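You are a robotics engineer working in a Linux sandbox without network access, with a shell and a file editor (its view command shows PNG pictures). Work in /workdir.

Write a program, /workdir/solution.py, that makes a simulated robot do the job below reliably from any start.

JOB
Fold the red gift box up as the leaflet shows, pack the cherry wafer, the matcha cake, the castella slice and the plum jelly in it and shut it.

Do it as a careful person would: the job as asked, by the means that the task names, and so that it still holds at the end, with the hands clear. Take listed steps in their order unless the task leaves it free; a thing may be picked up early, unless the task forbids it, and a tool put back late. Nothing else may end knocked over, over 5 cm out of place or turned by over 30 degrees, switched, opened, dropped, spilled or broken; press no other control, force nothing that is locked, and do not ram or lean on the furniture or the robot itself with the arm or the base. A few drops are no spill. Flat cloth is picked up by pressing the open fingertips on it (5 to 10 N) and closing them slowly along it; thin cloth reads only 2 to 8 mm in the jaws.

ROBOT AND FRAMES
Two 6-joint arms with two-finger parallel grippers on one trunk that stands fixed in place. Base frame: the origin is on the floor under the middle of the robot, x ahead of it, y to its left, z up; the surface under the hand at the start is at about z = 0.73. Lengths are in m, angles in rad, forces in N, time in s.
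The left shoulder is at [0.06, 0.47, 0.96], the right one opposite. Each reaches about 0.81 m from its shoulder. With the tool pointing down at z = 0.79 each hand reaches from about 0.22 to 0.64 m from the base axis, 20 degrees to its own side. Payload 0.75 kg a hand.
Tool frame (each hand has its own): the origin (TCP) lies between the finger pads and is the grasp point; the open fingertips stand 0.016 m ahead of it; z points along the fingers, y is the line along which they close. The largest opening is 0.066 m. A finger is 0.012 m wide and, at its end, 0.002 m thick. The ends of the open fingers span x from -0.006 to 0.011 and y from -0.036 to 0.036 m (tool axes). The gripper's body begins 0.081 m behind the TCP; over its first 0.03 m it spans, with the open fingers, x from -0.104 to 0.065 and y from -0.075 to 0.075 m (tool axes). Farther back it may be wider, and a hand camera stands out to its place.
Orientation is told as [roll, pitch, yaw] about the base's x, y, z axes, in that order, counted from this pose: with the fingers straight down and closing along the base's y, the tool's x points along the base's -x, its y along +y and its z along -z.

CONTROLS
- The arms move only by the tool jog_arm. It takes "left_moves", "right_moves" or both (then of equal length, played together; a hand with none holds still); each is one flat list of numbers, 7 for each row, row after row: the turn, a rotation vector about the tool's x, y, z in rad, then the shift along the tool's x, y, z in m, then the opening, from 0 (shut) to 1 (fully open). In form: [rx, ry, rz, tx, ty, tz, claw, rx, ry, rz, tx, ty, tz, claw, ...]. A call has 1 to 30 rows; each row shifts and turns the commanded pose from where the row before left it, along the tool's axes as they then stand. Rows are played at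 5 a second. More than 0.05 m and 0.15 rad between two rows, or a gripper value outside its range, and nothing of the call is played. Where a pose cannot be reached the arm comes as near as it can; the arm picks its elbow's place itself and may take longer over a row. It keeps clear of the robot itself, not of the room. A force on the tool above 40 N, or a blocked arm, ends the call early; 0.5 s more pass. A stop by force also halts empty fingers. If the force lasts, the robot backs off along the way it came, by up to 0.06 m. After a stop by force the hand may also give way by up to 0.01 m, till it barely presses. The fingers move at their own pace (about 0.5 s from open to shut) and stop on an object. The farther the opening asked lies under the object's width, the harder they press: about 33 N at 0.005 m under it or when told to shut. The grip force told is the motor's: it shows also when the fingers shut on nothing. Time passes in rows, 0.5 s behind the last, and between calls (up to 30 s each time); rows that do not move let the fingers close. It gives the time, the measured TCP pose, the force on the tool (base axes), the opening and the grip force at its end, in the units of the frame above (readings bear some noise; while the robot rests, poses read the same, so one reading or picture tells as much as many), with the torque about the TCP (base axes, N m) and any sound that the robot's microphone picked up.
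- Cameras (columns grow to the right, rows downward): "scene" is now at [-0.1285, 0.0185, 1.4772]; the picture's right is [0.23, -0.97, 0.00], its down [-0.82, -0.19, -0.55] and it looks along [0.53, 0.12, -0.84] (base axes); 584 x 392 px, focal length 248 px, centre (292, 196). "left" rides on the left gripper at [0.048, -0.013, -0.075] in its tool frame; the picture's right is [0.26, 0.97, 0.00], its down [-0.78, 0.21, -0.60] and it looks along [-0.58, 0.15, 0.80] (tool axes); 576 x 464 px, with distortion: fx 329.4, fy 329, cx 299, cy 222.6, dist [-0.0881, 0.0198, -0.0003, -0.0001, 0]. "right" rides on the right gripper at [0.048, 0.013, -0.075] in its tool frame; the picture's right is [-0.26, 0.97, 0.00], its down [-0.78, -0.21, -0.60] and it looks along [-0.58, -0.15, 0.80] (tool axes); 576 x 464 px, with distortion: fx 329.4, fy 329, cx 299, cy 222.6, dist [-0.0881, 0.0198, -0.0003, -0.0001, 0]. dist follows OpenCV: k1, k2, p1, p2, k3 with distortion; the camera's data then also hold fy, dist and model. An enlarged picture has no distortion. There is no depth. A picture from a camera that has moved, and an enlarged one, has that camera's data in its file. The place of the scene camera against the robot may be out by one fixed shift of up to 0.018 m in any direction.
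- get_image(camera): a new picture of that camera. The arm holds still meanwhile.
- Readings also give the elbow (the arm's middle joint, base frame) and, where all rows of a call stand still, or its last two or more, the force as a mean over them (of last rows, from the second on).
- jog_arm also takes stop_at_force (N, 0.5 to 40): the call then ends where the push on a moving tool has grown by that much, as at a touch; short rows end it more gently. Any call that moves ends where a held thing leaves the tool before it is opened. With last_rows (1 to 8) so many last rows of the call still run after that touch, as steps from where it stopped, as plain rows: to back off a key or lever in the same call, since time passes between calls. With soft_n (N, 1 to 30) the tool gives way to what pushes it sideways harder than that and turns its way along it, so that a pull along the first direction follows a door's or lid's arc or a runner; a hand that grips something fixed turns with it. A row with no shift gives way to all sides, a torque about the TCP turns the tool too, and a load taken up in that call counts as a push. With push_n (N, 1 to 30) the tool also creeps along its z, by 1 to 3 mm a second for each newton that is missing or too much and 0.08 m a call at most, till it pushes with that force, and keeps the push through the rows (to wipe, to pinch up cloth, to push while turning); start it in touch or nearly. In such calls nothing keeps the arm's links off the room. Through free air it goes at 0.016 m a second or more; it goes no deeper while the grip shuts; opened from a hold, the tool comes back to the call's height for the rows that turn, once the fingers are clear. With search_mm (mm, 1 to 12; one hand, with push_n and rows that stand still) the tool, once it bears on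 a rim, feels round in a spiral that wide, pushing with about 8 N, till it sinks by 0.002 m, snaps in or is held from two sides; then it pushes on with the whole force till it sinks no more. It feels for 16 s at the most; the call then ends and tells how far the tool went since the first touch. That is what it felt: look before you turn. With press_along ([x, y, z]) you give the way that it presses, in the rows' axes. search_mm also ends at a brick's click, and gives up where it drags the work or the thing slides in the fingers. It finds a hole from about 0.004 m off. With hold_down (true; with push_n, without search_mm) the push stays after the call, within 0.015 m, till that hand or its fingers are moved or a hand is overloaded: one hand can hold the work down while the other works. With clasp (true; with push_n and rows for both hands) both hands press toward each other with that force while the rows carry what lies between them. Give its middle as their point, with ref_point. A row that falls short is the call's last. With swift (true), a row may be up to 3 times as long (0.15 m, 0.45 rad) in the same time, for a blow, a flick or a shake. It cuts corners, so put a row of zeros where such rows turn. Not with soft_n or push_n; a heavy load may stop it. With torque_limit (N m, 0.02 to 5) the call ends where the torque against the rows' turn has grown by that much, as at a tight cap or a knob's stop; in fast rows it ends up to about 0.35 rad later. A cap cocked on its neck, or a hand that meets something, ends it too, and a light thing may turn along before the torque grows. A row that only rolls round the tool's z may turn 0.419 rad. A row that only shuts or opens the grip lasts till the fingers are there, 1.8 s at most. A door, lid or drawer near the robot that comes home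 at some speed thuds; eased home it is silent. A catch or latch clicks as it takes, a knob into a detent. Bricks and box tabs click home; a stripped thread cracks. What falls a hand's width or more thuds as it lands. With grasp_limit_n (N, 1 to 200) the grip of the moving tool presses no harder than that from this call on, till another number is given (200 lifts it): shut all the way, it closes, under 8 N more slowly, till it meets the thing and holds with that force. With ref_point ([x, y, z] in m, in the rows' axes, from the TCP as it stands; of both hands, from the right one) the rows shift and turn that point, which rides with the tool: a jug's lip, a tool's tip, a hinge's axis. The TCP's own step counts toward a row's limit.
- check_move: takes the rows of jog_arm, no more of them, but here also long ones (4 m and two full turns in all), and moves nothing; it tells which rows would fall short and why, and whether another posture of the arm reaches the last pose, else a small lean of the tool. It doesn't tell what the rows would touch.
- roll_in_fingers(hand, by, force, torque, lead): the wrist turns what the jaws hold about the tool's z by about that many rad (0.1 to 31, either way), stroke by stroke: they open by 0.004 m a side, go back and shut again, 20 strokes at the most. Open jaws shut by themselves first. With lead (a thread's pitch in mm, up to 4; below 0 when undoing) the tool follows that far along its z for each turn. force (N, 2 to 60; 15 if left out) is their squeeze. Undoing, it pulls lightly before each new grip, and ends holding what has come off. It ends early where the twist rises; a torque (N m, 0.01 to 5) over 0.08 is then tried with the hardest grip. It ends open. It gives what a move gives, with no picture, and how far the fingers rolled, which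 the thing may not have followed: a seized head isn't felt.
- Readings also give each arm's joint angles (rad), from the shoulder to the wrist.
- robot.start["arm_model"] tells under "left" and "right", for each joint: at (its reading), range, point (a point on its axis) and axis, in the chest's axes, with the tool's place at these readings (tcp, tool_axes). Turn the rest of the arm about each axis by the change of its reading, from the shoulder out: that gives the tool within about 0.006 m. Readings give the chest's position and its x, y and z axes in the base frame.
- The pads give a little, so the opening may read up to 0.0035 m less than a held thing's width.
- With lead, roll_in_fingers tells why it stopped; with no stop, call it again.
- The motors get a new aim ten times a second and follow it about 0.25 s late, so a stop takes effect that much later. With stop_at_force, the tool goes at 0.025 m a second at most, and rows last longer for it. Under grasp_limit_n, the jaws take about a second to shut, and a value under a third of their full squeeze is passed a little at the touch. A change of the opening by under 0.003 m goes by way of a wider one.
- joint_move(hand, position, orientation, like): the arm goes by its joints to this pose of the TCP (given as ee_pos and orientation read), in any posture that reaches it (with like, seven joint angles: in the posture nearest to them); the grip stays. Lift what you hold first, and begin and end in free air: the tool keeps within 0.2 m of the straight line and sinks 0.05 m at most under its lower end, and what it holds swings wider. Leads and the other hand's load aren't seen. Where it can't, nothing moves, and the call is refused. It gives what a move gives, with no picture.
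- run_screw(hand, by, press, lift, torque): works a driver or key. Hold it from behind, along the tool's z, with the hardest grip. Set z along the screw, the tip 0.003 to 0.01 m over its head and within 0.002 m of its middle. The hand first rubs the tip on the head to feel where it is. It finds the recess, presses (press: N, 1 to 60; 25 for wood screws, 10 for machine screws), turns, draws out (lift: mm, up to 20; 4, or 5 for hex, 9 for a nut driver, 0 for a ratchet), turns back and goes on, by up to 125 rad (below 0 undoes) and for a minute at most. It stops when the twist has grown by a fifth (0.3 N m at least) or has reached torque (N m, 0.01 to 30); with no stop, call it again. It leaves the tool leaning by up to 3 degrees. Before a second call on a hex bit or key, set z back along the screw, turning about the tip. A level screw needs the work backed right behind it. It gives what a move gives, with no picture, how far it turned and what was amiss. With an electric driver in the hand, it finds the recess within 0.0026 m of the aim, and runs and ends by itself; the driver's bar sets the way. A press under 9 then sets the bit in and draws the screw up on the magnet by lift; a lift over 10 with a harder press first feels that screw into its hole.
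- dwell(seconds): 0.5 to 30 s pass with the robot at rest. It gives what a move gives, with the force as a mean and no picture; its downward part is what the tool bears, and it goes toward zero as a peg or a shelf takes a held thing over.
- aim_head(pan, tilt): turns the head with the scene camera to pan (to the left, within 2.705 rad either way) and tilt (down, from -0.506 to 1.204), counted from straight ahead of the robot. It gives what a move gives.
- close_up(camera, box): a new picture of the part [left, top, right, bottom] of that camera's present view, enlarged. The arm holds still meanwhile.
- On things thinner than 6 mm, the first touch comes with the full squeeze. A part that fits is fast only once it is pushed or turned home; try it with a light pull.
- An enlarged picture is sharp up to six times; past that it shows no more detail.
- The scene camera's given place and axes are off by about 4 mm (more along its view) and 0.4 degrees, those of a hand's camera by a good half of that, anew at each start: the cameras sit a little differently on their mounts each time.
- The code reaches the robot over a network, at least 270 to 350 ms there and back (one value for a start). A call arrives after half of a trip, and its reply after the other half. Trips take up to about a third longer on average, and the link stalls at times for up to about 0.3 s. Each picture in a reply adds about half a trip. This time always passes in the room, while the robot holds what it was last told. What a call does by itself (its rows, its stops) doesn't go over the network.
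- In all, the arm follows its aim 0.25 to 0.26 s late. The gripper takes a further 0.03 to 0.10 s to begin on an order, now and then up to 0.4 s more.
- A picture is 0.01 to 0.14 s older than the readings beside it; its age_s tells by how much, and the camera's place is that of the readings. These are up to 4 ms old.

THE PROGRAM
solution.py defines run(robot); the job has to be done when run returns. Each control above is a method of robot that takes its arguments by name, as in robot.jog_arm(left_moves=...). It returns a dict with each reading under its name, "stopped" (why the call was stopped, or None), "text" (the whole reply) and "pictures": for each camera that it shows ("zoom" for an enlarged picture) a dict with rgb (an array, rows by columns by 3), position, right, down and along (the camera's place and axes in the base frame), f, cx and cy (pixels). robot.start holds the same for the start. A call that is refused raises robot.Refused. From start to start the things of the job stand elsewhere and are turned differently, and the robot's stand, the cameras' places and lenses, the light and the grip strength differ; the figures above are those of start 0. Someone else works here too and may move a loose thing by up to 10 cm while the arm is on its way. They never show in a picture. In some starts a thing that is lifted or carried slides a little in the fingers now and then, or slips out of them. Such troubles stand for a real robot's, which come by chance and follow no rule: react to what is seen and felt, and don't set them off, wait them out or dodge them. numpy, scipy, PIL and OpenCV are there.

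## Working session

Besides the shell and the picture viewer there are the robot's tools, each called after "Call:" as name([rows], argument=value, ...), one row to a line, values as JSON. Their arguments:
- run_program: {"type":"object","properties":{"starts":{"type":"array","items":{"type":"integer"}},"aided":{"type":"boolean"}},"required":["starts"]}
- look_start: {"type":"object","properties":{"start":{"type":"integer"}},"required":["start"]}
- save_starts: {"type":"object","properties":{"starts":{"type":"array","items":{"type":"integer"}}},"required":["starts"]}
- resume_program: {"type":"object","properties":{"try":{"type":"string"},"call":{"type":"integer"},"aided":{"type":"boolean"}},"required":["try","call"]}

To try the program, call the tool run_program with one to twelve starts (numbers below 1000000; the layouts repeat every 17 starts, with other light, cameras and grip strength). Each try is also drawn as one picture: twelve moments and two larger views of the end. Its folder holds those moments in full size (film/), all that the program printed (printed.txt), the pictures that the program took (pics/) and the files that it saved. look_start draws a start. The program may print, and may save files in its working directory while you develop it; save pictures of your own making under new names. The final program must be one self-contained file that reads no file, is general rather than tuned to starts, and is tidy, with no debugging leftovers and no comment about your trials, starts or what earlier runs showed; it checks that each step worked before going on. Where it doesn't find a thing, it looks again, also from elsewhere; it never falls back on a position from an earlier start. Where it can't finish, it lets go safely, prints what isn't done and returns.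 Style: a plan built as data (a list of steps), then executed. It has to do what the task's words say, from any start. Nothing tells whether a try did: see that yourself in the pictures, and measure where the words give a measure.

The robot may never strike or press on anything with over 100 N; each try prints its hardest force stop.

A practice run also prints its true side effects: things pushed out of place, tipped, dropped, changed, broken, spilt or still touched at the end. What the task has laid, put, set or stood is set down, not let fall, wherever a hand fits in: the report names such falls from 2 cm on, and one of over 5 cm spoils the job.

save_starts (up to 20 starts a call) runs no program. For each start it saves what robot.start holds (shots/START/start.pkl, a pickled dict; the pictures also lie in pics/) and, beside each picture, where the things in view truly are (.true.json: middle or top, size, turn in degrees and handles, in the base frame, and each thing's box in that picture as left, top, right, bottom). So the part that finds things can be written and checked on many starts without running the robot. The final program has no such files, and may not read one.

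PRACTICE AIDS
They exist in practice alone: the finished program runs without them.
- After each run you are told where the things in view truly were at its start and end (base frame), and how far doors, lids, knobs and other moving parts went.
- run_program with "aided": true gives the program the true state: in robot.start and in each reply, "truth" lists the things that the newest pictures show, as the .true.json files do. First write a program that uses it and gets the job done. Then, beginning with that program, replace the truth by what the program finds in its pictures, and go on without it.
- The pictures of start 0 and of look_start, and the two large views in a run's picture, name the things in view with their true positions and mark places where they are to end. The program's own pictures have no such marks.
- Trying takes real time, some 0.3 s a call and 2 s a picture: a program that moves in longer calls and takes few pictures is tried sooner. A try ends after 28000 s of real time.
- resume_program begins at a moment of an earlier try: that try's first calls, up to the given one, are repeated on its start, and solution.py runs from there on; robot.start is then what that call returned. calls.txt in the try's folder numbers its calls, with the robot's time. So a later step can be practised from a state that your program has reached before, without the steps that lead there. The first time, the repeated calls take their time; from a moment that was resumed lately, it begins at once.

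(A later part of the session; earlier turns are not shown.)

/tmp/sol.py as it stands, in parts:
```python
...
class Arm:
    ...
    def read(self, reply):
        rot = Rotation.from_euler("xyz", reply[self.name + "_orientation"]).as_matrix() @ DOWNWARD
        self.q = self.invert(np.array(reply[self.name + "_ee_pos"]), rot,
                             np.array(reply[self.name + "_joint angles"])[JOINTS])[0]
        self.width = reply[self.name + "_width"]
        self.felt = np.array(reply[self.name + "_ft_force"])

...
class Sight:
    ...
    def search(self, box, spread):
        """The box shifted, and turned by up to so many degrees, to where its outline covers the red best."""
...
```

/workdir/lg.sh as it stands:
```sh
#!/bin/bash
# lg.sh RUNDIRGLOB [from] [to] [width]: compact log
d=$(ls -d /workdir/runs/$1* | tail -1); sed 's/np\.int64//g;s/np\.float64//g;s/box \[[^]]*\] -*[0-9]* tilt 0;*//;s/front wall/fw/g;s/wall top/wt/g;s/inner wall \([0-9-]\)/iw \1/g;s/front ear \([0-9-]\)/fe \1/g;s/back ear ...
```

```bash
cd /workdir; cat src/g_ways.py src/h_plan.py
```

```text
from f_sight import *  # DEV
# ------------------------------------------------- the ways of the fingers

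WIDTH = {"side": 48.3, "wing": 40.3, "flap": 40.7, "wall": 46.7}     # mm, from a panel's crease to its free edge
STEM = 54.8                                                         # mm by which the inner wall lengthens the front
SPAN = 183.2                                                        # mm between the sides' creases
DEPTH = 18                                                          # mm of a panel that the jaws take
FORK = 62                                                           # mm between the fingers astride the lid's crease
SCOOP = 48                                                          # degrees at which the jaws take a lying panel


class Crease:
    """A crease that lies on the table, as one hand works on it.

    Places are in mm: inward from the crease, along it from the spot worked at, and up from the table."""

    def __init__(self, box, name, hand, spot=0.0, along=1, lean=30):
        _, point, out, _ = PANELS[name]
        run = np.abs(vec(out[1], out[0], 0))
        self.name, self.hand, self.lean = name, hand, lean
        self.origin = box.point(*(vec(*point, 0) + spot * run))
        self.basis = box.basis @ np.stack([-vec(*out, 0), along * run, UP], 1)
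        self.width = WIDTH[name.split()[-1]]
        self.stem = STEM if name == "front wall" else 0.0

    def axes(self, x, z):
        x, z = self.basis @ x, self.basis @ z
        return np.stack([x, np.cross(z, x), z], 1)

    def upright(self, angle):
        """Tool axes in the plane of the panel when it stands at this angle."""
        out, along = vec(-cosd(angle), 0, sind(angle)), vec(0, 1, 0)
        return self.axes(-along * cosd(self.lean) - out * sind(self.lean),
                         along * sind(self.lean) - out * cosd(self.lean))

    def way(self, inward, up, rot, gap=0.0, finger=0, along=0.0, push=0.0, down=0.0, speed=0.06, x=TIP[0]):
        """A waypoint for the end of the outer finger (-1), the inner one (1) or their middle (0); gap in mm."""
        sense = finger * np.sign(rot[:, 1] @ self.basis[:, 0])
        return Way(self.origin + self.basis @ vec(inward, along, up) * MM, rot, gap * MM,
                   self.basis @ vec(push, 0, -down), speed, vec(x, sense * gap * MM / 2, TIP[2]))

    def heave(self, top, push=5.0):
        """The outer fingertip presses on a flat side's edge and swings the blank up about the other side's crease."""
        def way(out, up, angle=0.0, push=0.0, down=0.0, speed=0.03):
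            x, radius = unit((0.12, -1, -0.05)), SPAN + self.width + out       # the corner that leads is the lower one
            rot = self.axes(x, unit(np.cross(x, vec(-cosd(10 - angle / 2), 0, -sind(10 - angle / 2)))))
            return self.way(SPAN - radius * cosd(angle), up + radius * sind(angle), rot, 66, -1,
                            push=push * cosd(angle), down=down + push * sind(angle), speed=speed, x=8.5 * MM)

        return [way(6, 40, speed=0.2), way(6, 8, speed=0.1), way(6, 0), way(6, 0, down=3), way(0, 0, push=push, down=3),
                way(0, 0, push=push, down=1.5), way(0, 0, push=push), way(0, 1, 3, push, -1)] + [
                    way(0, 1, a, push, -1, 0.06) for a in np.linspace(10, top, 5)]

    def slip_under(self, angle=0.0, depth=9.0, low=8.0):
        """The open jaws come down before the edge of a panel that is off the table, and pass round it."""
        edge, rot = -self.stem - self.width * cosd(angle), self.upright(SCOOP)
        low += 5 * abs(rot[2, 0])               # the finger's lower corner is to clear the table
        return [self.way(edge - 20, 70, rot, 66, -1, speed=0.2), self.way(edge - 14, low + 5, rot, 66, -1, speed=0.1),
                self.way(edge + depth, low, rot, 66, -1, speed=0.04)]

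    def scoop(self):
        """With the outer finger under its edge, the jaws shut on a flat panel and so bend it up."""
        under = self.slip_under()[-1]
        return [under, under.but(gap=0.016), self.holding(25, 0).but(rot=under.rot, speed=0.02),
                self.holding(SCOOP, 20).but(speed=0.03)]

    def lift(self, angle):
        """The outer finger carries the edge of a bent panel up along its arc, and the jaws shut on it."""
        return [self.way(11 * cosd(SCOOP) - self.width * cosd(a), self.width * sind(a) - 11 * sind(SCOOP),
                         self.upright(SCOOP), gap, -1, speed=0.04)
                for a, gap in zip(np.linspace(angle + 5, SCOOP - 3, 4), (66, 50, 34, 18))
                ] + [self.holding(SCOOP).but(speed=0.03)]

    def holding(self, angle, stem=None, gap=0.0):
        """The jaws on the last panel, which stands at this angle; the panels before it at the angle `stem`."""
        stem, r = angle if stem is None else stem, self.width - DEPTH
        return self.way(-self.stem * cosd(stem) - r * cosd(angle), 1.5 + self.stem * sind(stem) + r * sind(angle),
                        self.upright(angle), gap, speed=0.08)

    def bend(self, start, end):
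        return [self.holding(a) for a in np.linspace(start, end, int(abs(end - start) / 12) + 2)]

    def flatten(self, start, top):
        """The open jaws come down astride a standing panel, and the outer finger lays it over."""
        def way(a, off=0.0, up=0.0, load=0.0):
            tool, r = np.clip(a, 70, 100), self.width - 11
            edge = max(tool - a, 0) / 20        # until the panel leans inward, the finger bears on its edge
            a -= 6 * min(edge, 1)
            return self.way(-r * cosd(a) - 1.5 * sind(a) - off, 1.5 + r * sind(a) - 1.5 * cosd(a) + up,
                            self.upright(tool), 40, -1, push=load * sind(a), down=-load * cosd(a), speed=0.05)

        return [way(start, 14, 30).but(speed=0.15), way(start, 14)] + [
            way(a, load=1.5) for a in np.linspace(start, top, int((top - start) / 12) + 2)]

    def angle_under(self, point, rot):
        """The angle of a panel on which the finger's end at this point presses."""
        inward, up = (self.basis.T @ (point - self.origin))[::2] / MM
        return np.degrees(np.arctan2(up - 3 - 5 * abs(rot[2, 0]), -inward))

    def roll(self, bent):
        """The inner finger rolls the inner wall over; towards the end the outer one backs the front wall.

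        If the inner wall is bent already, the outer finger brings the front wall up instead."""
        def way(front, top, inner, lean, gap):
            a = np.cumsum((front, top, inner))
            inward = -cosd(a) @ (48.3, 6.5, 32) - 1.5 * sind(a[2])
            up = 1.5 + sind(a) @ (48.3, 6.5, 32) - 1.5 * cosd(a[2])
            return self.way(inward, up, self.upright(90 - lean), gap, 1, speed=0.04)

        def backing(inward, up, lean, gap, speed=0.03):
            return self.way(inward, up, self.upright(90 - lean), gap, -1, speed=speed)

        if bent:
            ways = [backing(-65, 70, 40, 66, 0.2), backing(-45, 25, 40, 66, 0.1)] + [
                backing(*row) for row in ((-22, 27, 40, 66), (-4, 35, 35, 60), (-1.5, 34, 20, 52), (-1.5, 32, 8, 46))]
        else:
            ways = [backing(-85, 100, 45, 0, 0.2), backing(-75, 68, 45, 0, 0.1)] + [way(*row) for row in (
                (62, 0, 0, 45, 0), (76, 2, 2, 45, 0), (89, 8, 8, 45, 0), (90, 22, 18, 38, 20), (90, 40, 22, 28, 46),
                (90, 58, 24, 20, 52), (90, 72, 30, 12, 52), (90, 86, 32, 4, 46))]
        return ways + [backing(-1.5, 29, 0, 32), backing(-1.5, 29, 0, 24)]

    def work_down(self):
        """The jaws open and shut on their way down the doubled front wall."""
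        return [self.way(-1.5, up, self.upright(90), gap, -1, speed=0.03)
                for gap, up in ((33, 27), (33, 21), (18, 21), (25, 20), (25, 13))]

    def squeeze(self):
        """The jaws, low on the doubled front wall, rock it while they shut, so that its tabs pass over the floor."""
        return [self.way(-1.5, 10, self.upright(96), 26, -1, speed=0.03)] + [
            self.way(4, 10, self.upright(a), speed=0.03) for a in (96, 96, 96, 93, 90, 87, 84, 84, 87, 90, 90, 90, 90)]

    def on_lid(self, wall, lid, far, tool, off=0.0, load=0.0):
        """The upper fingertip on the lid's outside, `far` mm from its crease, with both creases at these angles."""
        a, off = wall + lid, off + 1.5
        return self.way(-47.8 * cosd(wall) - far * cosd(a) - off * sind(a),
                        1.5 + 47.8 * sind(wall) + far * sind(a) - off * cosd(a), self.upright(tool), FORK, 1,
                        push=load * sind(a), down=-load * cosd(a), speed=0.08)

    def by_flap(self, wall, lid, flap, pull=0.0):
        """The jaws on the flap, with the three creases at these angles; they pull along the lid to keep it straight."""
        a, lengths = np.cumsum((wall, lid, flap)), (47.8, 153.2, WIDTH["flap"] - DEPTH)
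        return self.way(-cosd(a) @ lengths, 1.5 + sind(a) @ lengths, self.upright(a[2]),
                        push=-pull * cosd(a[1]), down=-pull * sind(a[1]), speed=0.07)

    def shut_lid(self, wall, lid):
        """The upper finger pushes the lid over; in the end the lower one backs the back wall."""
        rows = ((wall, lid, 66, 25, 30), (wall, lid, 66, 25, 0), (wall / 2 + 45, lid / 2 + 6, 63, 25, 0),
                (90, max(lid, 14), 60, 28, 0), (90, max(lid, 30), 58, 36, 0), (90, max(lid, 45), 56, 44, 0))
        return [self.on_lid(*row, 0.0 if row[4] else 1.5) for row in rows] + [self.astride(60)]

    def astride(self, lid, load=1.5):
        """One fingertip on the lid and one behind the back wall."""
        behind = np.array([-2.0, 40.0])
        along, out = vec(-cosd(90 + lid), sind(90 + lid)), vec(-sind(90 + lid), -cosd(90 + lid))
        start = vec(0, 49.3) + 1.5 * out - behind
        far = -start @ along + np.sqrt(FORK ** 2 - (start @ out) ** 2)
        return self.on_lid(90, lid, far, np.degrees(np.arctan2(*(start + far * along))), 0, load)

    def on_flap(self, lid, flap, off=0.0, load=0.0):
        """Shut jaws, coming from the front, on the outside of the flap."""
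        a, b = 90 + lid, 90 + lid + flap
        off += 3.0
        return self.way(-153.2 * cosd(a) - 27 * cosd(b) - off * sind(b),
                        49.3 + 153.2 * sind(a) + 27 * sind(b) - off * cosd(b),
                        self.upright(142), push=load * sind(b), down=-load * cosd(b), speed=0.04)


def ear_ways(box, name, facing, start, end):
    """The jaws, from above on an ear, turn it from one angle to another."""
    _, (u, v), _, _ = PANELS[name]
    return [box.bent({name: a}).pinch(name, (np.sign(u) * 121, v + np.sign(v) * 42), (-u, 0), facing)
            for a in np.linspace(start, end, int(abs(end - start) / 15) + 2)]


def topping(box, u, across, back, facing, v):
    """Shut fingertips at the height of the walls, the hand leaning out across the box and back towards the lid."""
    z = -box.basis @ vec(np.sign(u) * np.tan(np.radians(across)), np.tan(np.radians(back)), 1)
    return [Way(box.point(u, v - back / 15, 54), axes(z, facing * box.basis[:, 0]), speed=0.03)]


def pressing(box, u, v, lean, heading):
    """Fingertips on the card, leaning towards a heading (degrees from the box's u axis)."""
    towards = box.basis @ vec(cosd(heading), sind(heading), 0)
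    return [Way(box.point(u, v, 5), axes(towards * sind(lean) - UP * cosd(lean), np.cross(UP, towards)), 0.03,
                speed=0.03)]
from g_ways import *  # DEV
# --------------------------------------------------- choosing how and where

# The gripper as balls: middles in tool axes and radii (mm).
BALLS = np.array([(-2, 0, -10, 14), (-5, 0, -35, 24), (-5, 0, -65, 30), (0, -55, -96, 23), (0, 0, -96, 30),
                  (0, 55, -96, 23), (55, 0, -72, 24), (-76, 0, -115, 33), (0, 0, -140, 40), (0, 0, -200, 35)]) * MM
FOREARM = 0.045
SLAB = (0.178, 0.845)       # the robot's own top plate ends at this x and lies under this z
# Places that the box may be slid to: x, y and yaw.
PLACES = np.array(list(product(np.arange(0.34, 0.49, 0.02), np.arange(-0.16, 0.11, 0.02),
                               np.radians(np.arange(-35, 21, 5)))))


def balls(tcp, rot):
    """Middles of the balls that make up the gripper."""
    return tcp[..., None, :] + BALLS[:, :3] @ np.swapaxes(rot, -1, -2)


def body(arm, tcp, rot):
    """Middles and radii of the balls that make up a gripper and its forearm along a path."""
    hand = balls(tcp, rot)
    wrist, elbow = hand[:, -1:], arm.elbow(arm.postures(tcp, rot)[0][0])[:, None]
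    middles = np.concatenate([hand, wrist + vec(0.15, 0.3, 0.5, 0.75)[:, None] * (elbow - wrist)], 1)
    return middles.reshape(-1, 3), np.tile(np.r_[BALLS[:, 3], [FOREARM] * 4], len(tcp))


def crowding(first, second):
    """How near two bodies come (over 1 is doubtful)."""
    return excess((cdist(first[0], second[0]) - first[1][:, None] - second[1]).min(), 0.035, 0.015)


class Move:
    """A hand's part in a step: build(box, *option) gives its path for each of some options."""

    def __init__(self, hand, build, *choices):
        self.hand, self.build, self.options = hand, build, list(product(*choices))
        self.option = self.options[0]

    def path(self, box):
        return self.build(box, *self.option)

    def trials(self, box):
        """The tool poses of each option, with those of coming and going."""
        paths = (self.build(box, *option) for option in self.options)
        return [poses([path[0].backed(), *path, path[-1].backed()]) for path in paths]


class Planner(Bench):
    """Picks, for the moves of a step, their options and the box's place so that the arms work at ease."""

    failures = 0            # how often the present step has failed
    tried = trying = ()     # the hands and options with which it has failed, and those in use now

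    def strain(self, name, tcp, rot):
        """How ill paths of tool poses suit an arm, the robot's own body and the table (over 1 is doubtful)."""
        middles = balls(tcp, rot)
        slab = (np.maximum(middles[..., 0] - SLAB[0], middles[..., 2] - SLAB[1]) - BALLS[:, 3]).min((-1, -2))
        table = (middles[..., 2] - TABLE - BALLS[:, 3])[..., 3:].min((-1, -2))
        things = self.room.gap(middles, BALLS[:, 3]).min((-1, -2))
        return (self.hands[name].postures(tcp, rot)[1].min(0) + excess(slab, 0.015, 0.002)
                + excess(table, 0.015, 0.004) + excess(things, 0.012, 0.002))

    def shifted(self, places):
        """Rotations and shifts that take the box from where it lies to each of some places."""
        side = self.box.side
        spins = turns(UP, side * (places[:, 2] - self.box.place[2]))
        return spins, places * (1, side, 0) + TABLE * UP - spins @ self.box.origin

    def rims(self, places):
        """Points along the card's edges with the box at each of some places."""
        spins, shifts = self.shifted(places)
        return self.box.rim(6) @ np.swapaxes(spins, 1, 2) + shifts[:, None]

    def cramp(self, places):
        """How ill the box fits on the table at each of some places (over 1 is doubtful)."""
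        points, lid = self.rims(places), places[:, 0] - 0.2 * np.sin(places[:, 2])
        return (excess(self.room.gap(points).min(1), 0.02, 0.008) + excess(points[..., 0].min(1), 0.2, 0.19)
                + excess(np.minimum(places[:, 0], lid + 0.02) - self.room.front, 0.08, 0.06))

    def brushing(self, starts, ends):
        """How much the box brushes other things on its straight ways between places (over 1 is doubtful)."""
        near = [excess(self.room.gap(self.rims(starts + s * (ends - starts))).min(1), 0.016, 0.005)
                for s in np.linspace(0.05, 0.95, 10)]
        return np.mean(near, 0) * np.linalg.norm((ends - starts) * (1, 1, 0.3), axis=1) / 0.02

    def way_to(self, place):
        """The place to slide the box to first, so that on its way to another it passes what stands on the table."""
        here = self.box.place[None]
        if self.brushing(here, place)[0] < 0.5:
            return place
        stops = np.vstack([place, PLACES[self.cramp(PLACES) < 1.5]])
        cost = sum(self.brushing(end, stops) + np.linalg.norm((stops - end) * (2, 2, 0.4), axis=1)
                   for end in (here, place))
        print('  via', np.round(cost[0], 1), np.round(cost.min(), 1), np.round(stops[cost.argmin()] * (1, 1, 57.3), 3))  # DEV
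        return place if cost[0] < cost.min() + 0.4 else stops[cost.argmin()]

    def weigh(self, moves, places, extra):
        """The least cost of some moves, with the place of the box and the options that give it."""
        spins, shifts = self.shifted(places)
        paths = [[(tcp @ np.swapaxes(spins, 1, 2) + shifts[:, None], spins[:, None] @ rot)
                  for tcp, rot in move.trials(self.box)] for move in moves]
        picks = np.array(list(product(*(range(len(own)) for own in paths))))
        total = extra + sum(np.array([self.strain(move.hand, *path) + 0.3 * self.tried.count((move.hand, option))
                                      for path, option in zip(own, move.options)])[pick]
                            for move, own, pick in zip(moves, paths, picks.T))
        best = (np.inf, None, None)
        for pick, place in zip(*np.unravel_index(np.argsort(total, None)[:1500], total.shape)):
            cost = total[pick, place]
            if cost >= best[0]:
                break
            if len(moves) > 1:
                cost += crowding(*(body(self.hands[move.hand], own[k][0][place], own[k][1][place])
                                   for move, own, k in zip(moves[:2], paths, picks[pick])))
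            if cost < best[0]:
                best = (cost, places[place], [move.options[k] for move, k in zip(moves, picks[pick])])
        return best

    def choose(self, moves):
        """Give some moves their best options for the box where it lies; gives their cost."""
        cost, _, options = self.weigh(moves, self.box.place[None], 0.0)
        for move, option in zip(moves, options):
            move.option = option
        return cost

    def best_place(self, teams):
        """A place for the box that suits one of some teams of moves better than the present one, if there is any."""
        here = min(map(self.choose, teams))
        fit = self.cramp(PLACES)
        places, fit = PLACES[fit < 1.5], fit[fit < 1.5]
        if here < 0.7 or not len(places):
            return None
        away = places - self.box.place
        fit += np.linalg.norm(away * (2, 2, 0.4), axis=1)
        fit += np.minimum(self.brushing(self.box.place, places) / 2, 0.5)
        cost, place, _ = min((self.weigh(team, places, fit) for team in teams), key=lambda best: best[0])
        print('  place', round(here, 1), '->', round(cost, 1), np.round(place * (1, 1, 57.3), 3))  # DEV
        return self.way_to(place) if cost < here - 0.5 else None
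```

```bash
cd /workdir; for s in 63 64 65 66 67 68 73 75 76 77 79; do echo "=== $s"; n=$(grep -n "== raise the back" runs/083_start$s/log.txt | head -1 | cut -d: -f1); ./lg.sh 083_start$s $n '$' 330 | sed 's/plum j \[[^]]*\] -*[0-9]* tilt [0-9]*;//' | grep -E '^(held|FAULT|Could|LOC| staged|GAVE|END|astride)' | cut -c1-190 | awk '/^LOC/{if(p)next;p=1;print;next}{p=0;print}' | grep -v '^Could not yet shut the lid: a move' | head -11; done
```

```text
=== 63
LOC [379. 79. -25.] mis 0.003 err [-0.9 -0.4 0.1] iw 85+6
 staged 0.0 [('r', 'far side', -30, 1, 30), ('l', -30, 1, 15)]
held 1548 #589 r lag [-1.7 -0.2 0.2] w1.8 l lag [4. 1.4 2.2] w1.8 box [0.384, 0.085, 0.733] -26 tilt 1;  lid flap 51.7; wt 93.7; iw 85.4; lid 8.3; Lwing 95.2; back wall 90.4 
LOC [379. 82. -25.] mis 0.016 err [-0.6 0.7 -0.1] iw 85+6 *bw 42+1 *lid 0-1
 staged 2.4 [('l', 1, 0), ('r', -1, 20)]
FAULT stopped in row 15 (left hand): the arm was blocked; the commanded pose is now the measured one
LOC [386. 68. -27.] mis 0.019 err [-0.7 -0.4 -0.3] *bw 39-1 *lid 8+1 flap 57-1
LOC [378. 59. -16.] mis 0.014 err [-0.6 0.7 -0.1] bw 38-6 lid 8+10 flap 57-8
 staged 1.6 [('l', 1, 0), ('r', 1, -20)]
astride 1695 #636 l lag [-0.8 -1.9 2.7] w62.8  iw 86.7; wt 92.4; back wall 90.6; lid 57.8; Lbe 92.9; lid flap 57 
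LOC [388. 59. -15.] mis 0.001 err [ 2.8 -0.9 -0.3] *bw 88+0 *lid 95+3 ns 90-5
=== 64
LOC [417. -19. -34.] mis 0.002 err [-0.2 0.2 -0.2] 
 staged 0.0 [('l', 'far side', -30, 1, 15), ('r', -30, 1, 30)]
held 1862 #753 l lag [0.4 2.5 5.1] w2.1 r lag [ 5. 24.1 6.6] w2.0 box [0.412, 0.022, 0.736] -148 tilt 3;  Lside 91.6; lid flap 63.3; wt 91.3; Rwing 94.9; iw 87.8; lid 9.7; Lbe 89.3; Lwing 97
LOC [415. -21. -33.] mis 0.002 err [ 0. -0.5 0.2] *bw 36+0 *lid -0-0
 staged 5.3 [('r', 1, 0), ('l', 1, -20)]
FAULT stopped in row 16 (right hand): the arm was blocked; the commanded pose is now the measured one
LOC [440. -59. -17.] mis 0.002 err [-1.9 -9.3 0.2] *bw 48-13 *lid 0+1 flap 70-1
LOC [400. -41. -11.] mis 0.003 err [-0.2 -0.3 -0. ] 
 staged 6.1 [('r', 1, 0), ('l', 1, 0)]
FAULT stopped in row 16 (right hand): the arm was blocked; the commanded pose is now the measured one
LOC [439. -62. -17.] mis 0.004 err [-2.3 -7.1 -0.1] *bw 44-13 *lid 1+6
=== 65
LOC [401. -23. -34.] mis 0.002 err [-0.1 0.2 -0. ] 
 staged 0.0 [('r', 'far side', -30, 1, 15), ('l', -30, 1, 30)]
held 1654 #597 r lag [-1.1 0. -2. ] w2.3 l lag [ 5.8 20.9 6.4] w2.4 box [0.39, -0.025, 0.736] -30 tilt 3;  lid flap 60.1; Rside 91.6; wt 91.1; iw 88; lid 10.2; Rbe 89.3; Rwing 101.2; back wa
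LOC [398. -25. -32.] mis 0.014 err [ 0.4 -0.3 -0.4] *bw 37-4 *lid 0+4
 staged 5.5 [('l', 1, 0), ('r', 1, -20)]
FAULT stopped in row 6 (left hand): the force on the tool passed its limit at 40 N (the readings are from after the stop); the commanded pose is now the measured one
LOC [390. -6. -9.] mis 0.003 err [ 4.2 -0.9 -0. ] *bw 37-8 *lid 0+8 ns 89-6
 staged 7.7 [('l', 1, 0), ('r', 1, 0)]
FAULT stopped in row 6 (left hand): the force on the tool passed its limit at 44 N (the readings are from after the stop); the commanded pose is now the measured one
LOC [395. 5. -9.] mis 0.004 err [ 5.2 -1.2 -0.1] *bw 37-12 *lid 0+12 ns 89-7 fs 90+6
LOC [404. -17. -4.] mis 0.004 err [ 4.9 -0.7 0. ] bw 34-9 lid -0+10 ns 89-6 fs 90+6 fbe 89-10
=== 66
LOC [384. -75. -9.] mis 0.002 err [-1. -0.1 -0.1] iw 86+5
 staged 0.5 [('r', 'far side', -30, 1, 15), ('l', -30, 1, 30)]
held 1681 #631 r lag [ 3.9 -0.6 0.9] w2.3 l lag [ 6.6 19.5 6.4] w1.8 box [0.385, -0.025, 0.735] -32 tilt 2;  lid flap 61.6; wt 93.1; iw 86; Lwing 96.3; lid 10; Rwing 100.5 
LOC [386. -19. -33.] mis 0.024 err [ 0.1 1.4 -0.2] *bw 37-3 *lid 0+6
 staged 4.3 [('l', 1, 0), ('r', 1, -20)]
FAULT stopped in row 6 (left hand): the force on the tool passed its limit at 41 N (the readings are from after the stop); the commanded pose is now the measured one
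LOC [365. -17. -11.] mis 0.002 err [-0.9 -1.2 -0.5] *bw 35-7 *lid -44+9
LOC [340. -57. 4.] mis 0.002 err [-0.3 0.9 -0.3] bw 35-2 lid -44+2
 staged 61.2 [('l', 1, 0), ('r', 1, 0)]
FAULT stopped in row 5 (left hand): the force on the tool passed its limit at 50 N (the readings are from after the stop); the commanded pose is now the measured one
LOC [342. -50. 3.] mis 0.002 err [-2.1 0.9 -0.2] *bw 33+1 *lid -42-1 flap 42+1
=== 67
LOC [401. -17. -35.] mis 0.002 err [-0.5 -0.3 0. ] 
 staged 0.2 [('r', 'far side', -30, 1, 15), ('l', -30, 1, 30)]
held 1560 #613 r lag [-1.9 2.2 -0.9] w2.0 l lag [ 6.7 23.4 6. ] w2.0 box [0.397, -0.016, 0.735] -32 tilt 2;  lid flap 60.2; Rside 91.2; wt 90.3; iw 88.9; lid 9.5; Rwing 101.4; back wall 81.3
LOC [398. -16. -33.] mis 0.016 err [-0.1 0.4 0.1] *bw 37-1 *lid 0+2
 staged 3.6 [('l', 1, 0), ('r', 1, -20)]
astride 1642 #639 l lag [-0.8 -1.3 2.5] w62.2  iw 89.1; back wall 90.6; lid 58.4; lid flap 51.7; Rwing 97.4; Lwing 96.6 
LOC [369. -61. -16.] mis 0.002 err [ 1.2 -0.5 0.1] *bw 88-0 *lid 95+1
END cpu 183 1673 #658  iw 89.2; lid flap 84.7; lid 94.9; Rside 90.3; Rwing 96.9 
=== 68
LOC [379. -38. -35.] mis 0.003 err [-0.7 0.4 -0.2] 
 staged 0.2 [('r', 'far side', -30, 1, 15), ('l', -30, 1, 30)]
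held 1606 #605 r lag [ 2.7 2.2 -0. ] w1.9 l lag [ 9. 22.2 6.5] w1.6 box [0.378, -0.042, 0.735] -32 tilt 2;  Rside 91.6; lid flap 61.3; wt 91.9; iw 87.3; lid 10.2; Lwing 95.9; Rwing 101.4; ba
LOC [380. -40. -33.] mis 0.022 err [-1.2 0.8 -0.3] *bw 37-1 *lid 0+2
 staged 4.5 [('l', 1, 0), ('r', 1, -20)]
FAULT stopped in row 16 (left hand): the arm was blocked; the commanded pose is now the measured one
LOC [390. -41. -25.] mis 0.020 err [ 2.3 -1.2 -0. ] *bw 36-8 *lid 0+9 flap 65-2
LOC [361. -20. -15.] mis 0.004 err [-0.4 -0.4 -0.4] lid 0+5
 staged 6.3 [('l', 1, 0), ('r', -1, 20)]
FAULT stopped in row 16 (left hand): the arm was blocked; the commanded pose is now the measured one
LOC [392. -43. -22.] mis 0.018 err [-1.3 0.1 -0.3] *bw 36-1 *lid 1+2
=== 73
LOC [379. -40. -34.] mis 0.001 err [ 0.4 -0.2 0.2] iw 86+5
 staged 0.2 [('r', 'far side', -30, 1, 15), ('l', -30, 1, 30)]
held 1530 #555 r lag [ 2.9 0.6 -0.4] w1.9 l lag [10.2 23.6 6.4] w2.3 box [0.382, -0.044, 0.737] -32 tilt 3;  Rside 91.6; lid flap 57.9; wt 93.1; iw 86; lid 11.5; Rbe 89.2; Rwing 99.7; back w
LOC [380. -44. -32.] mis 0.016 err [ 1.4 -0.1 0.6] *bw 36-5 *lid 0+7
 staged 7.1 [('l', 1, 0), ('r', 1, -20)]
FAULT stopped in row 16 (left hand): the arm was blocked; the commanded pose is now the measured one
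LOC [373. -60. -24.] mis 0.010 err [ 0.1 -1.8 -0.3] *bw 35-3 *lid -0+1 flap 70+1
LOC [363. -61. -10.] mis 0.001 err [ 0.4 -1.2 -0. ] 
 staged 8.9 [('l', 1, 0), ('r', -1, 0)]
FAULT stopped in row 5 (left hand): the force on the tool passed its limit at 40 N (the readings are from after the stop); the commanded pose is now the measured one
LOC [372. -50. -14.] mis 0.001 err [-0.3 -1.3 0.1] *bw 30+1 *lid -2-1
=== 75
LOC [ 460. -121. -24.] mis 0.002 err [ 0. -0.8 0. ] 
 staged 0.6 [('l', 'far side', -30, 1, 15), ('r', 0, 1, 45)]
held 1652 #628 l lag [-0.3 1.1 -0.6] w1.6 r lag [ 4.2 25.8 3.7] w2.0 box [0.47, 0.04, 0.735] -148 tilt 2;  lid flap 59.3; lid 9.4; iw 89.6; Lbe 89.2; Rwing 97.2; back wall 81.3 
LOC [475. -42. -33.] mis 0.001 err [ 0.7 -2.8 -0.2] *bw 41-8 *lid 0+3
 staged 6.5 [('r', 1, 0), ('l', 1, -20)]
FAULT stopped in row 5 (right hand): the force on the tool passed its limit at 48 N (the readings are from after the stop); the commanded pose is now the measured one
LOC [341. 52. 4.] mis 0.001 err [-1.2 0.2 0.1] *bw 29+1 *lid -1-0 flap 63-2
 staged 13.3 [('r', 1, 0), ('l', 1, 0)]
FAULT stopped in row 6 (right hand): the force on the tool passed its limit at 53 N (the readings are from after the stop); the commanded pose is now the measured one
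LOC [342. 63. 4.] mis 0.001 err [-1. 0.1 0. ] *bw 29+0 *lid -1-0
 staged 14.3 [('r', 1, 0), ('l', -1, 0)]
=== 76
LOC [ 437. -101. -24.] mis 0.004 err [-0.2 0.4 -0. ] fbe 77+1
 staged 0.9 [('l', 'far side', -30, -1, -15), ('r', 0, 1, 45)]
held 1511 #587 l lag [0.4 0.6 5.6] w2.0 r lag [2.2 2. 5.7] w2.0 box [0.484, 0.039, 0.74] -145 tilt 6;  lid flap 43.5; wt 87.4; lid 45.1; Lbe 87.4; Rwing 91 
LOC [479. -40. -34.] mis 0.003 err [-0. 0.4 0.2] *bw 25-0 *lid 25+0 flap 48+0 fbe 87-0
Could not yet raise the back wall: the pictures don't show it done.
LOC [441. -3. -36.] mis 0.002 err [-0.1 1.5 0.3] 
 staged 0.0 [('l', 'far side', -30, 1, 15), ('r', -30, 1, 30)]
held 1582 #612 l lag [0.2 0.2 4.6] w2.2 r lag [ 3.6 17.6 2.5] w1.9 box [0.439, 0.007, 0.737] -146 tilt 3;  lid flap 49.9; wt 87.3; lid 30.5; Lwing 98.7; back wall 66.1 
LOC [440. -4. -35.] mis 0.003 err [ 0.8 0.9 -0.1] *bw 30-1 *lid 21-0
 staged 2.3 [('r', 1, 20), ('l', 1, -20)]
astride 1644 #634 r lag [-1.4 -1.3 1.3] w63.3  wt 87.3; back wall 90.5; lid 60.1; lid flap 51.3; Lbe 90.1; Rside 89 
=== 77
LOC [400. -20. -35.] mis 0.003 err [-0.3 0.6 -0.4] iw 86+5
 staged 0.0 [('l', 'far side', -30, 1, 15), ('r', -30, 1, 30)]
held 1430 #540 l lag [-3. 1.7 2.9] w1.8 r lag [ 4.5 14.7 4.8] w1.8 box [0.4, 0.016, 0.744] -146 tilt 7;  lid flap 40.9; lid 58.8; Rwing 95.5; Lbe 87.4; Lwing 99.3; back wall 40.2 
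LOC [399. -18. -34.] mis 0.003 err [ 1.2 0. -0.1] *bw 16+0 *lid 28-2 fbe 88-0
Could not yet raise the back wall: the pictures don't show it done.
LOC [459. 43. -30.] mis 0.003 err [-0.3 0.2 -0.3] 
 staged 0.1 [('l', 'far side', -30, -1, -30), ('r', 0, 1, 30)]
held 1504 #565 l lag [-3.4 1.1 -0.7] w1.7 r lag [ 1.1 4.6 -0.8] w1.7 box [0.459, -0.045, 0.734] -150 tilt 2;  lid flap 42.7; lid 31.4; Lbe 88.9; Rwing 95.5; back wall 70 
LOC [457. 45. -29.] mis 0.004 err [-0.1 0.2 0.4] *bw 29+5 *lid 24-5
 staged 0.5 [('r', 1, 0), ('l', 1, -20)]
astride 1568 #587 r lag [ 0.2 -2.2 10.5] w62.3  lid 51.8; back wall 90.5; Lbe 90.1; Lwing 96.5; Rwing 95.5 
=== 79
LOC [414. -23. -34.] mis 0.003 err [-0.7 -0.4 -0.2] 
 staged 0.1 [('l', 'far side', -30, 1, 15), ('r', -30, 1, 30)]
held 1554 #585 l lag [-1.5 0.4 -0.4] w2.4 r lag [ 7.1 20.7 6.4] w2.3 box [0.41, 0.021, 0.737] -150 tilt 3;  lid flap 59.8; lid 9.6; Rwing 93.9; Lbe 89.3; Lwing 99.8; back wall 80.9 
LOC [413. -22. -33.] mis 0.001 err [-2.4 -2.7 -0.3] *bw 42-10 *lid 0+6 fbe 89-3
 staged 5.8 [('r', 1, 0), ('l', 1, -20)]
FAULT stopped in row 20 (right hand): the force on the tool passed its limit at 42 N (the readings are from after the stop); the commanded pose is now the measured one
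LOC [453. -61. -16.] mis 0.005 err [ 0.9 -21.4 0. ] *bw 66-43 *lid -20+16 flap 66-2 ns 89-9 fs 91+8 fbe 93-6
LOC [338. -98. -1.] mis 0.003 err [-0.7 -0.2 0. ] bw 36-0 lid -20+1 ns 89-1 fs 92-0 fbe 93-1
 staged 28.8 [('r', 1, 0), ('l', -1, 20)]
FAULT stopped in row 6 (right hand): the force on the tool passed its limit at 44 N (the readings are from after the stop); the commanded pose is now the measured one
LOC [337. -85. -1.] mis 0.004 err [-1.2 -1.1 -0.1] *bw 41-4 *lid -19+1
```

View /workdir/runs/083_start65/film.png

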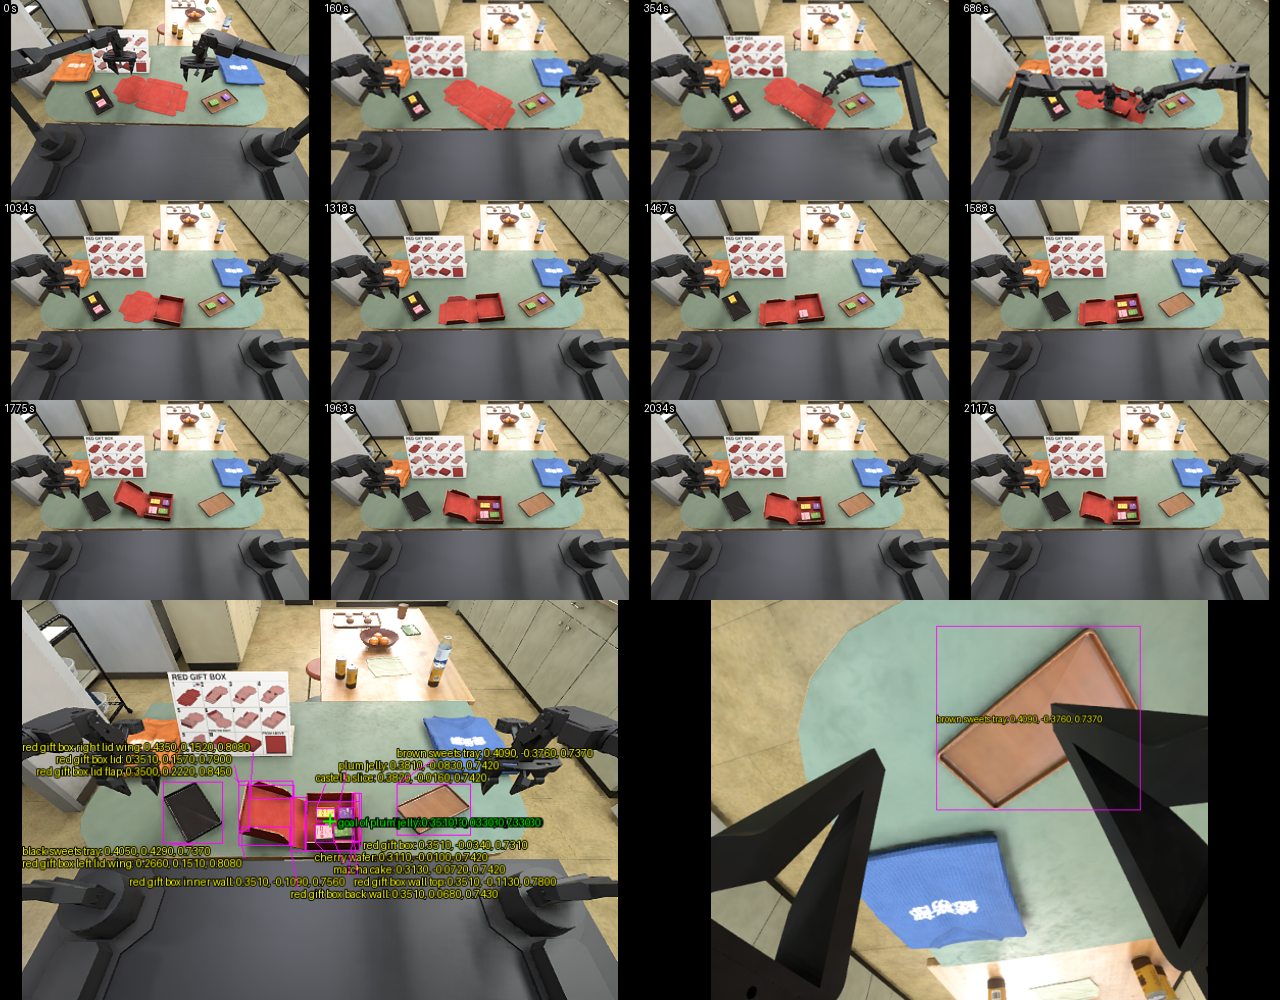

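```bash
cd /workdir; diff /tmp/src_081/j_steps.py src/j_steps.py | grep -A28 -m1 "Lift\|raise_lid\|back wall" | head -70; sed -n '/def raise_lid/,/def press_lid/p' /tmp/src_081/j_steps.py; diff /tmp/src_081/g_ways.py src/g_ways.py
```

```text
>         """One hand holds the box down by a side; the other takes the flap and draws the lid and the back wall up."""
>         front, lid, angles = self.box.front_hand, self.box.lid_hand, self.box.angles
>         start = vec(angles["back wall"], angles["lid"]) * (angles["back wall"] + angles["lid"] > 12)
>         flap = np.clip(angles["flap"], 47, 58)
276,288c284,296
<             return Crease(box, "back wall", lid, *option).raise_lid()
< 
<         tipper, lifter = self.stage((self.tipper(front, -82, -5, (-30,)),
<                                      Move(lid, build, (-30, 0, 30), BOTH, (-20, 0, 20))))
<         self.seize(tipper)
<         level, tipped = tipper.path(self.box)
<         path = lifter.path(self.box)
<         self.approach(lid, path)
<         self.hands.move({front: tipped})
<         self.hands.move({lid: path[:3]})
<         self.hands.move({front: level.but(force=-6 * UP)})
<         self.hands.move({lid: path[3:]})
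<         self.wait(2.0)
---
>             crease = Crease(box, "back wall", lid, *option)
>             return [crease.by_flap(*bends, flap, 2.5 * (k > 0))
>                     for k, bends in enumerate(np.linspace(start, (90, 8), 9))]
> 
>         hold, lifter = self.stage((self.tipper(front, -82, 0, (-30,)),
>                                    Move(lid, build, (-30, 0, 30), BOTH, (-45, *LEANS, 45))))
>         crease = Crease(self.box, "back wall", lid, *lifter.option)
>         self.seize(hold)
>         self.hands.move({front: self.hands[front].way.but(force=-6 * UP)})
>         self.seize(lifter, 0.032)
    def raise_lid(self):
        """One hand holds the box by a side, the other gets under the lid's end and carries it up."""
        front, lid = self.box.front_hand, self.box.lid_hand

        def build(box, *option):
            return Crease(box, "back wall", lid, *option).raise_lid()

        tipper, lifter = self.stage((self.tipper(front, -82, -5, (-30,)),
                                     Move(lid, build, (-30, 0, 30), BOTH, (-20, 0, 20))))
        self.seize(tipper)
        level, tipped = tipper.path(self.box)
        path = lifter.path(self.box)
        self.approach(lid, path)
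        self.hands.move({front: tipped})
        self.hands.move({lid: path[:3]})
        self.hands.move({front: level.but(force=-6 * UP)})
        self.hands.move({lid: path[3:]})
        self.wait(2.0)
        self.st('held', front, lid)  # DEV
        self.hands.move({lid: path[-2:6:-1]})
        self.leave(lid)
        self.let_go(front)
        self.expect({"back wall": 53.0, "lid": 4.0})

    def press_lid(self):
5c5
< STEM = {"front wall": 54.8, "back wall": 154.3}                     # mm by which further panels lengthen it
---
> STEM = 54.8                                                         # mm by which the inner wall lengthens the front
24c24
<         self.stem = STEM.get(name, 0.0)
---
>         self.stem = STEM if name == "front wall" else 0.0
132,133c132,133
<     def on_lid(self, wall, lid, far, tool, gap=0.0, off=0.0, load=0.0, finger=-1):
<         """The outer fingertip on the lid's outside, `far` mm from its crease, with both creases at these angles."""
---
>     def on_lid(self, wall, lid, far, tool, off=0.0, load=0.0):
>         """The upper fingertip on the lid's outside, `far` mm from its crease, with both creases at these angles."""
136c136
<                         1.5 + 47.8 * sind(wall) + far * sind(a) - off * cosd(a), self.upright(tool), gap, finger,
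---
>                         1.5 + 47.8 * sind(wall) + far * sind(a) - off * cosd(a), self.upright(tool), FORK, 1,
139,144c139,143
<     def raise_lid(self):
<         """The open jaws pass round the flap and the lid's end, and the outer finger carries the lid up."""
<         _, before, under = self.slip_under()
<         rows = ((6, 4, 143, 48), (14, 8, 138, 48), (24, 12, 128, 48), (36, 15, 118, 48), (48, 16, 112, 52),
<                 (60, 16, 110, 60), (72, 16, 110, 66), (82, 16, 110, 70), (90, 18, 110, 72))
<         return [before.but(self.basis @ vec(-55, 0, 55) * MM), before, under] + [self.on_lid(*row, 66) for row in rows]
---
>     def by_flap(self, wall, lid, flap, pull=0.0):
>         """The jaws on the flap, with the three creases at these angles; they pull along the lid to keep it straight."""
>         a, lengths = np.cumsum((wall, lid, flap)), (47.8, 153.2, WIDTH["flap"] - DEPTH)
>         return self.way(-cosd(a) @ lengths, 1.5 + sind(a) @ lengths, self.upright(a[2]),
>                         push=-pull * cosd(a[1]), down=-pull * sind(a[1]), speed=0.07)
150c149
<         return [self.on_lid(*row[:4], FORK, row[4], 0.0 if row[4] else 1.5, 1) for row in rows] + [self.astride(60)]
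---
>         return [self.on_lid(*row, 0.0 if row[4] else 1.5) for row in rows] + [self.astride(60)]
158c157
<         return self.on_lid(90, lid, far, np.degrees(np.arctan2(*(start + far * along))), FORK, 0, load, 1)
---
>         return self.on_lid(90, lid, far, np.degrees(np.arctan2(*(start + far * along))), 0, load)
```

```bash
cd /workdir; cat > /tmp/lids.py <<'E'
import glob,re,sys
for d in sorted(glob.glob('/workdir/runs/0[78]*')):
    k=int(d.split('/')[-1][:3])
    if k<int(sys.argv[1]) or k>int(sys.argv[2]): continue
    try: L=open(d+'/log.txt').read().splitlines()
    except: continue
    o=[];on=False;last=None
    for l in L:
        if l.startswith('== raise the back'): on=True;o.append('R')
        elif l.startswith('== shut'): o.append('S')
        elif not on: continue
        elif l.startswith('LOC') and '*bw' in l:
            m=re.search(r'\*bw (-?\d+)([+-]\d+)? \*lid (-?\d+)([+-]\d+)?',l)
            t='(%s%s,%s%s)'%tuple(a or '' for a in m.groups())
            if o[-1].startswith('('): o[-1]=t
            else: o.append(t)
        elif l.startswith(' staged') or l.startswith('  staged'): o.append(l.split()[1])
        elif l.startswith('FAULT'): o.append('F'+re.search(r'row (\d+)',l).group(1) if 'row' in l else 'F')
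        elif l.startswith('END'): o.append('END')
    print(d.split('/')[-1],' '.join(o)[:230])
E
python3 /tmp/lids.py 78 83
```

```text
078_start0 R 0.4 (38+1,7-0) S 1.6 (88+1,94+2) END
079_start18 R 0.0 (11+3,43-2) R 0.0 (13+1,43-1) R 0.0 (15+3,44-3) R 0.0 (16+1,44-1) R 0.0 (16-0,44+0) R 0.1 (17+3,44-3)
079_start19 R 0.0 (40-1,4+3) S 1.4 (88+0,95+2) END
079_start20 R 0.1 (39+1,5-1) S 1.7 (88+3,94-1) END
079_start21 R 0.0 (38-2,3+3) S 3.0 (88-0,95+1) END
079_start22 R 0.0 (39-3,0+4) S 4.3 (88+0,95+1) END
079_start24 
079_start25 R 0.0 (55-24,3+10) S 4.5 (88-1,95+4) END
079_start26 R 0.0 (14-2,40+2) R 0.0 (17-0,40+0) R 0.0 (18+3,41-3) R 0.0 (19+0,41-0) R 0.0 (23-1,41-3) R 0.0 (23-3,41-1)
079_start28 
079_start29 
079_start30 R 0.1 (52-15,6+2) S 2.1 (88-1,94+1) END
079_start31 R 0.0 (40-0,4+0) S 1.6 (88-0,95+1) END
080_start23 R 0.0 (40+2,4-2) S 1.6 (88-0,95+1) END
080_start27 R 0.0 (40-1,4+2) S 1.8 (88-0,94+1) END
080_start32 R 0.3 (40-7,4+8) S (56-15,6-3) S 1.6 (88+2,95+1) END
080_start33 
080_start34 
080_start35 R 0.0 (27-3,25+3) R 0.1 (32-0,32+0) S 0.4 (88-1,95+2) END
080_start37 
080_start39 R 0.0 (39-1,0+2) S 3.6 (87-1,88+1) END
080_start41 R 0.6 (54-20,1+6) S 3.7 (88-1,95+1) END
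080_start43 R 0.0 (53-15,4+1) S 2.2 (88+2,95+0) END
080_start45 
080_start46 R 0.1 (40-1,5+1) S 1.4 (88+1,93+0) END
081_start47 R 0.1 (51-12,6+0) S 1.7 (88-0,95+1) END
081_start48 R 0.1 (39-1,3+2) S 2.4 (88+0,95+1) END
081_start50 R 0.0 (39-0,0+1) S 2.9 (88-0,94+1) END
081_start51 R 0.1 (11+0,42-0) R 0.0 (14-1,42+1) R 0.1 (15+1,43-1) R 0.4 (15+3,43-3) R (15+0,55-12) R 0.1 (17-2,43+3) R 0.4 (17+3,44-4) R 0.7 (17+3,44-3)
081_start52 R 0.1 (40-2,2+4) S 2.4 (88-0,94+1) END
081_start53 R 0.0 (27+1,26-1) S 1.5 (88+0,95+1) END
081_start54 
081_start55 
081_start56 R 0.0 (40-4,4+6) S 2.1 (88+0,95+0) ENDTraceback (most recent call last):
  File "/tmp/lids.py", line 14, in <module>
    t='(%s%s,%s%s)'%tuple(a or '' for a in m.groups())
                                           ^^^^^^^^
AttributeError: 'NoneType' object has no attribute 'groups'
```

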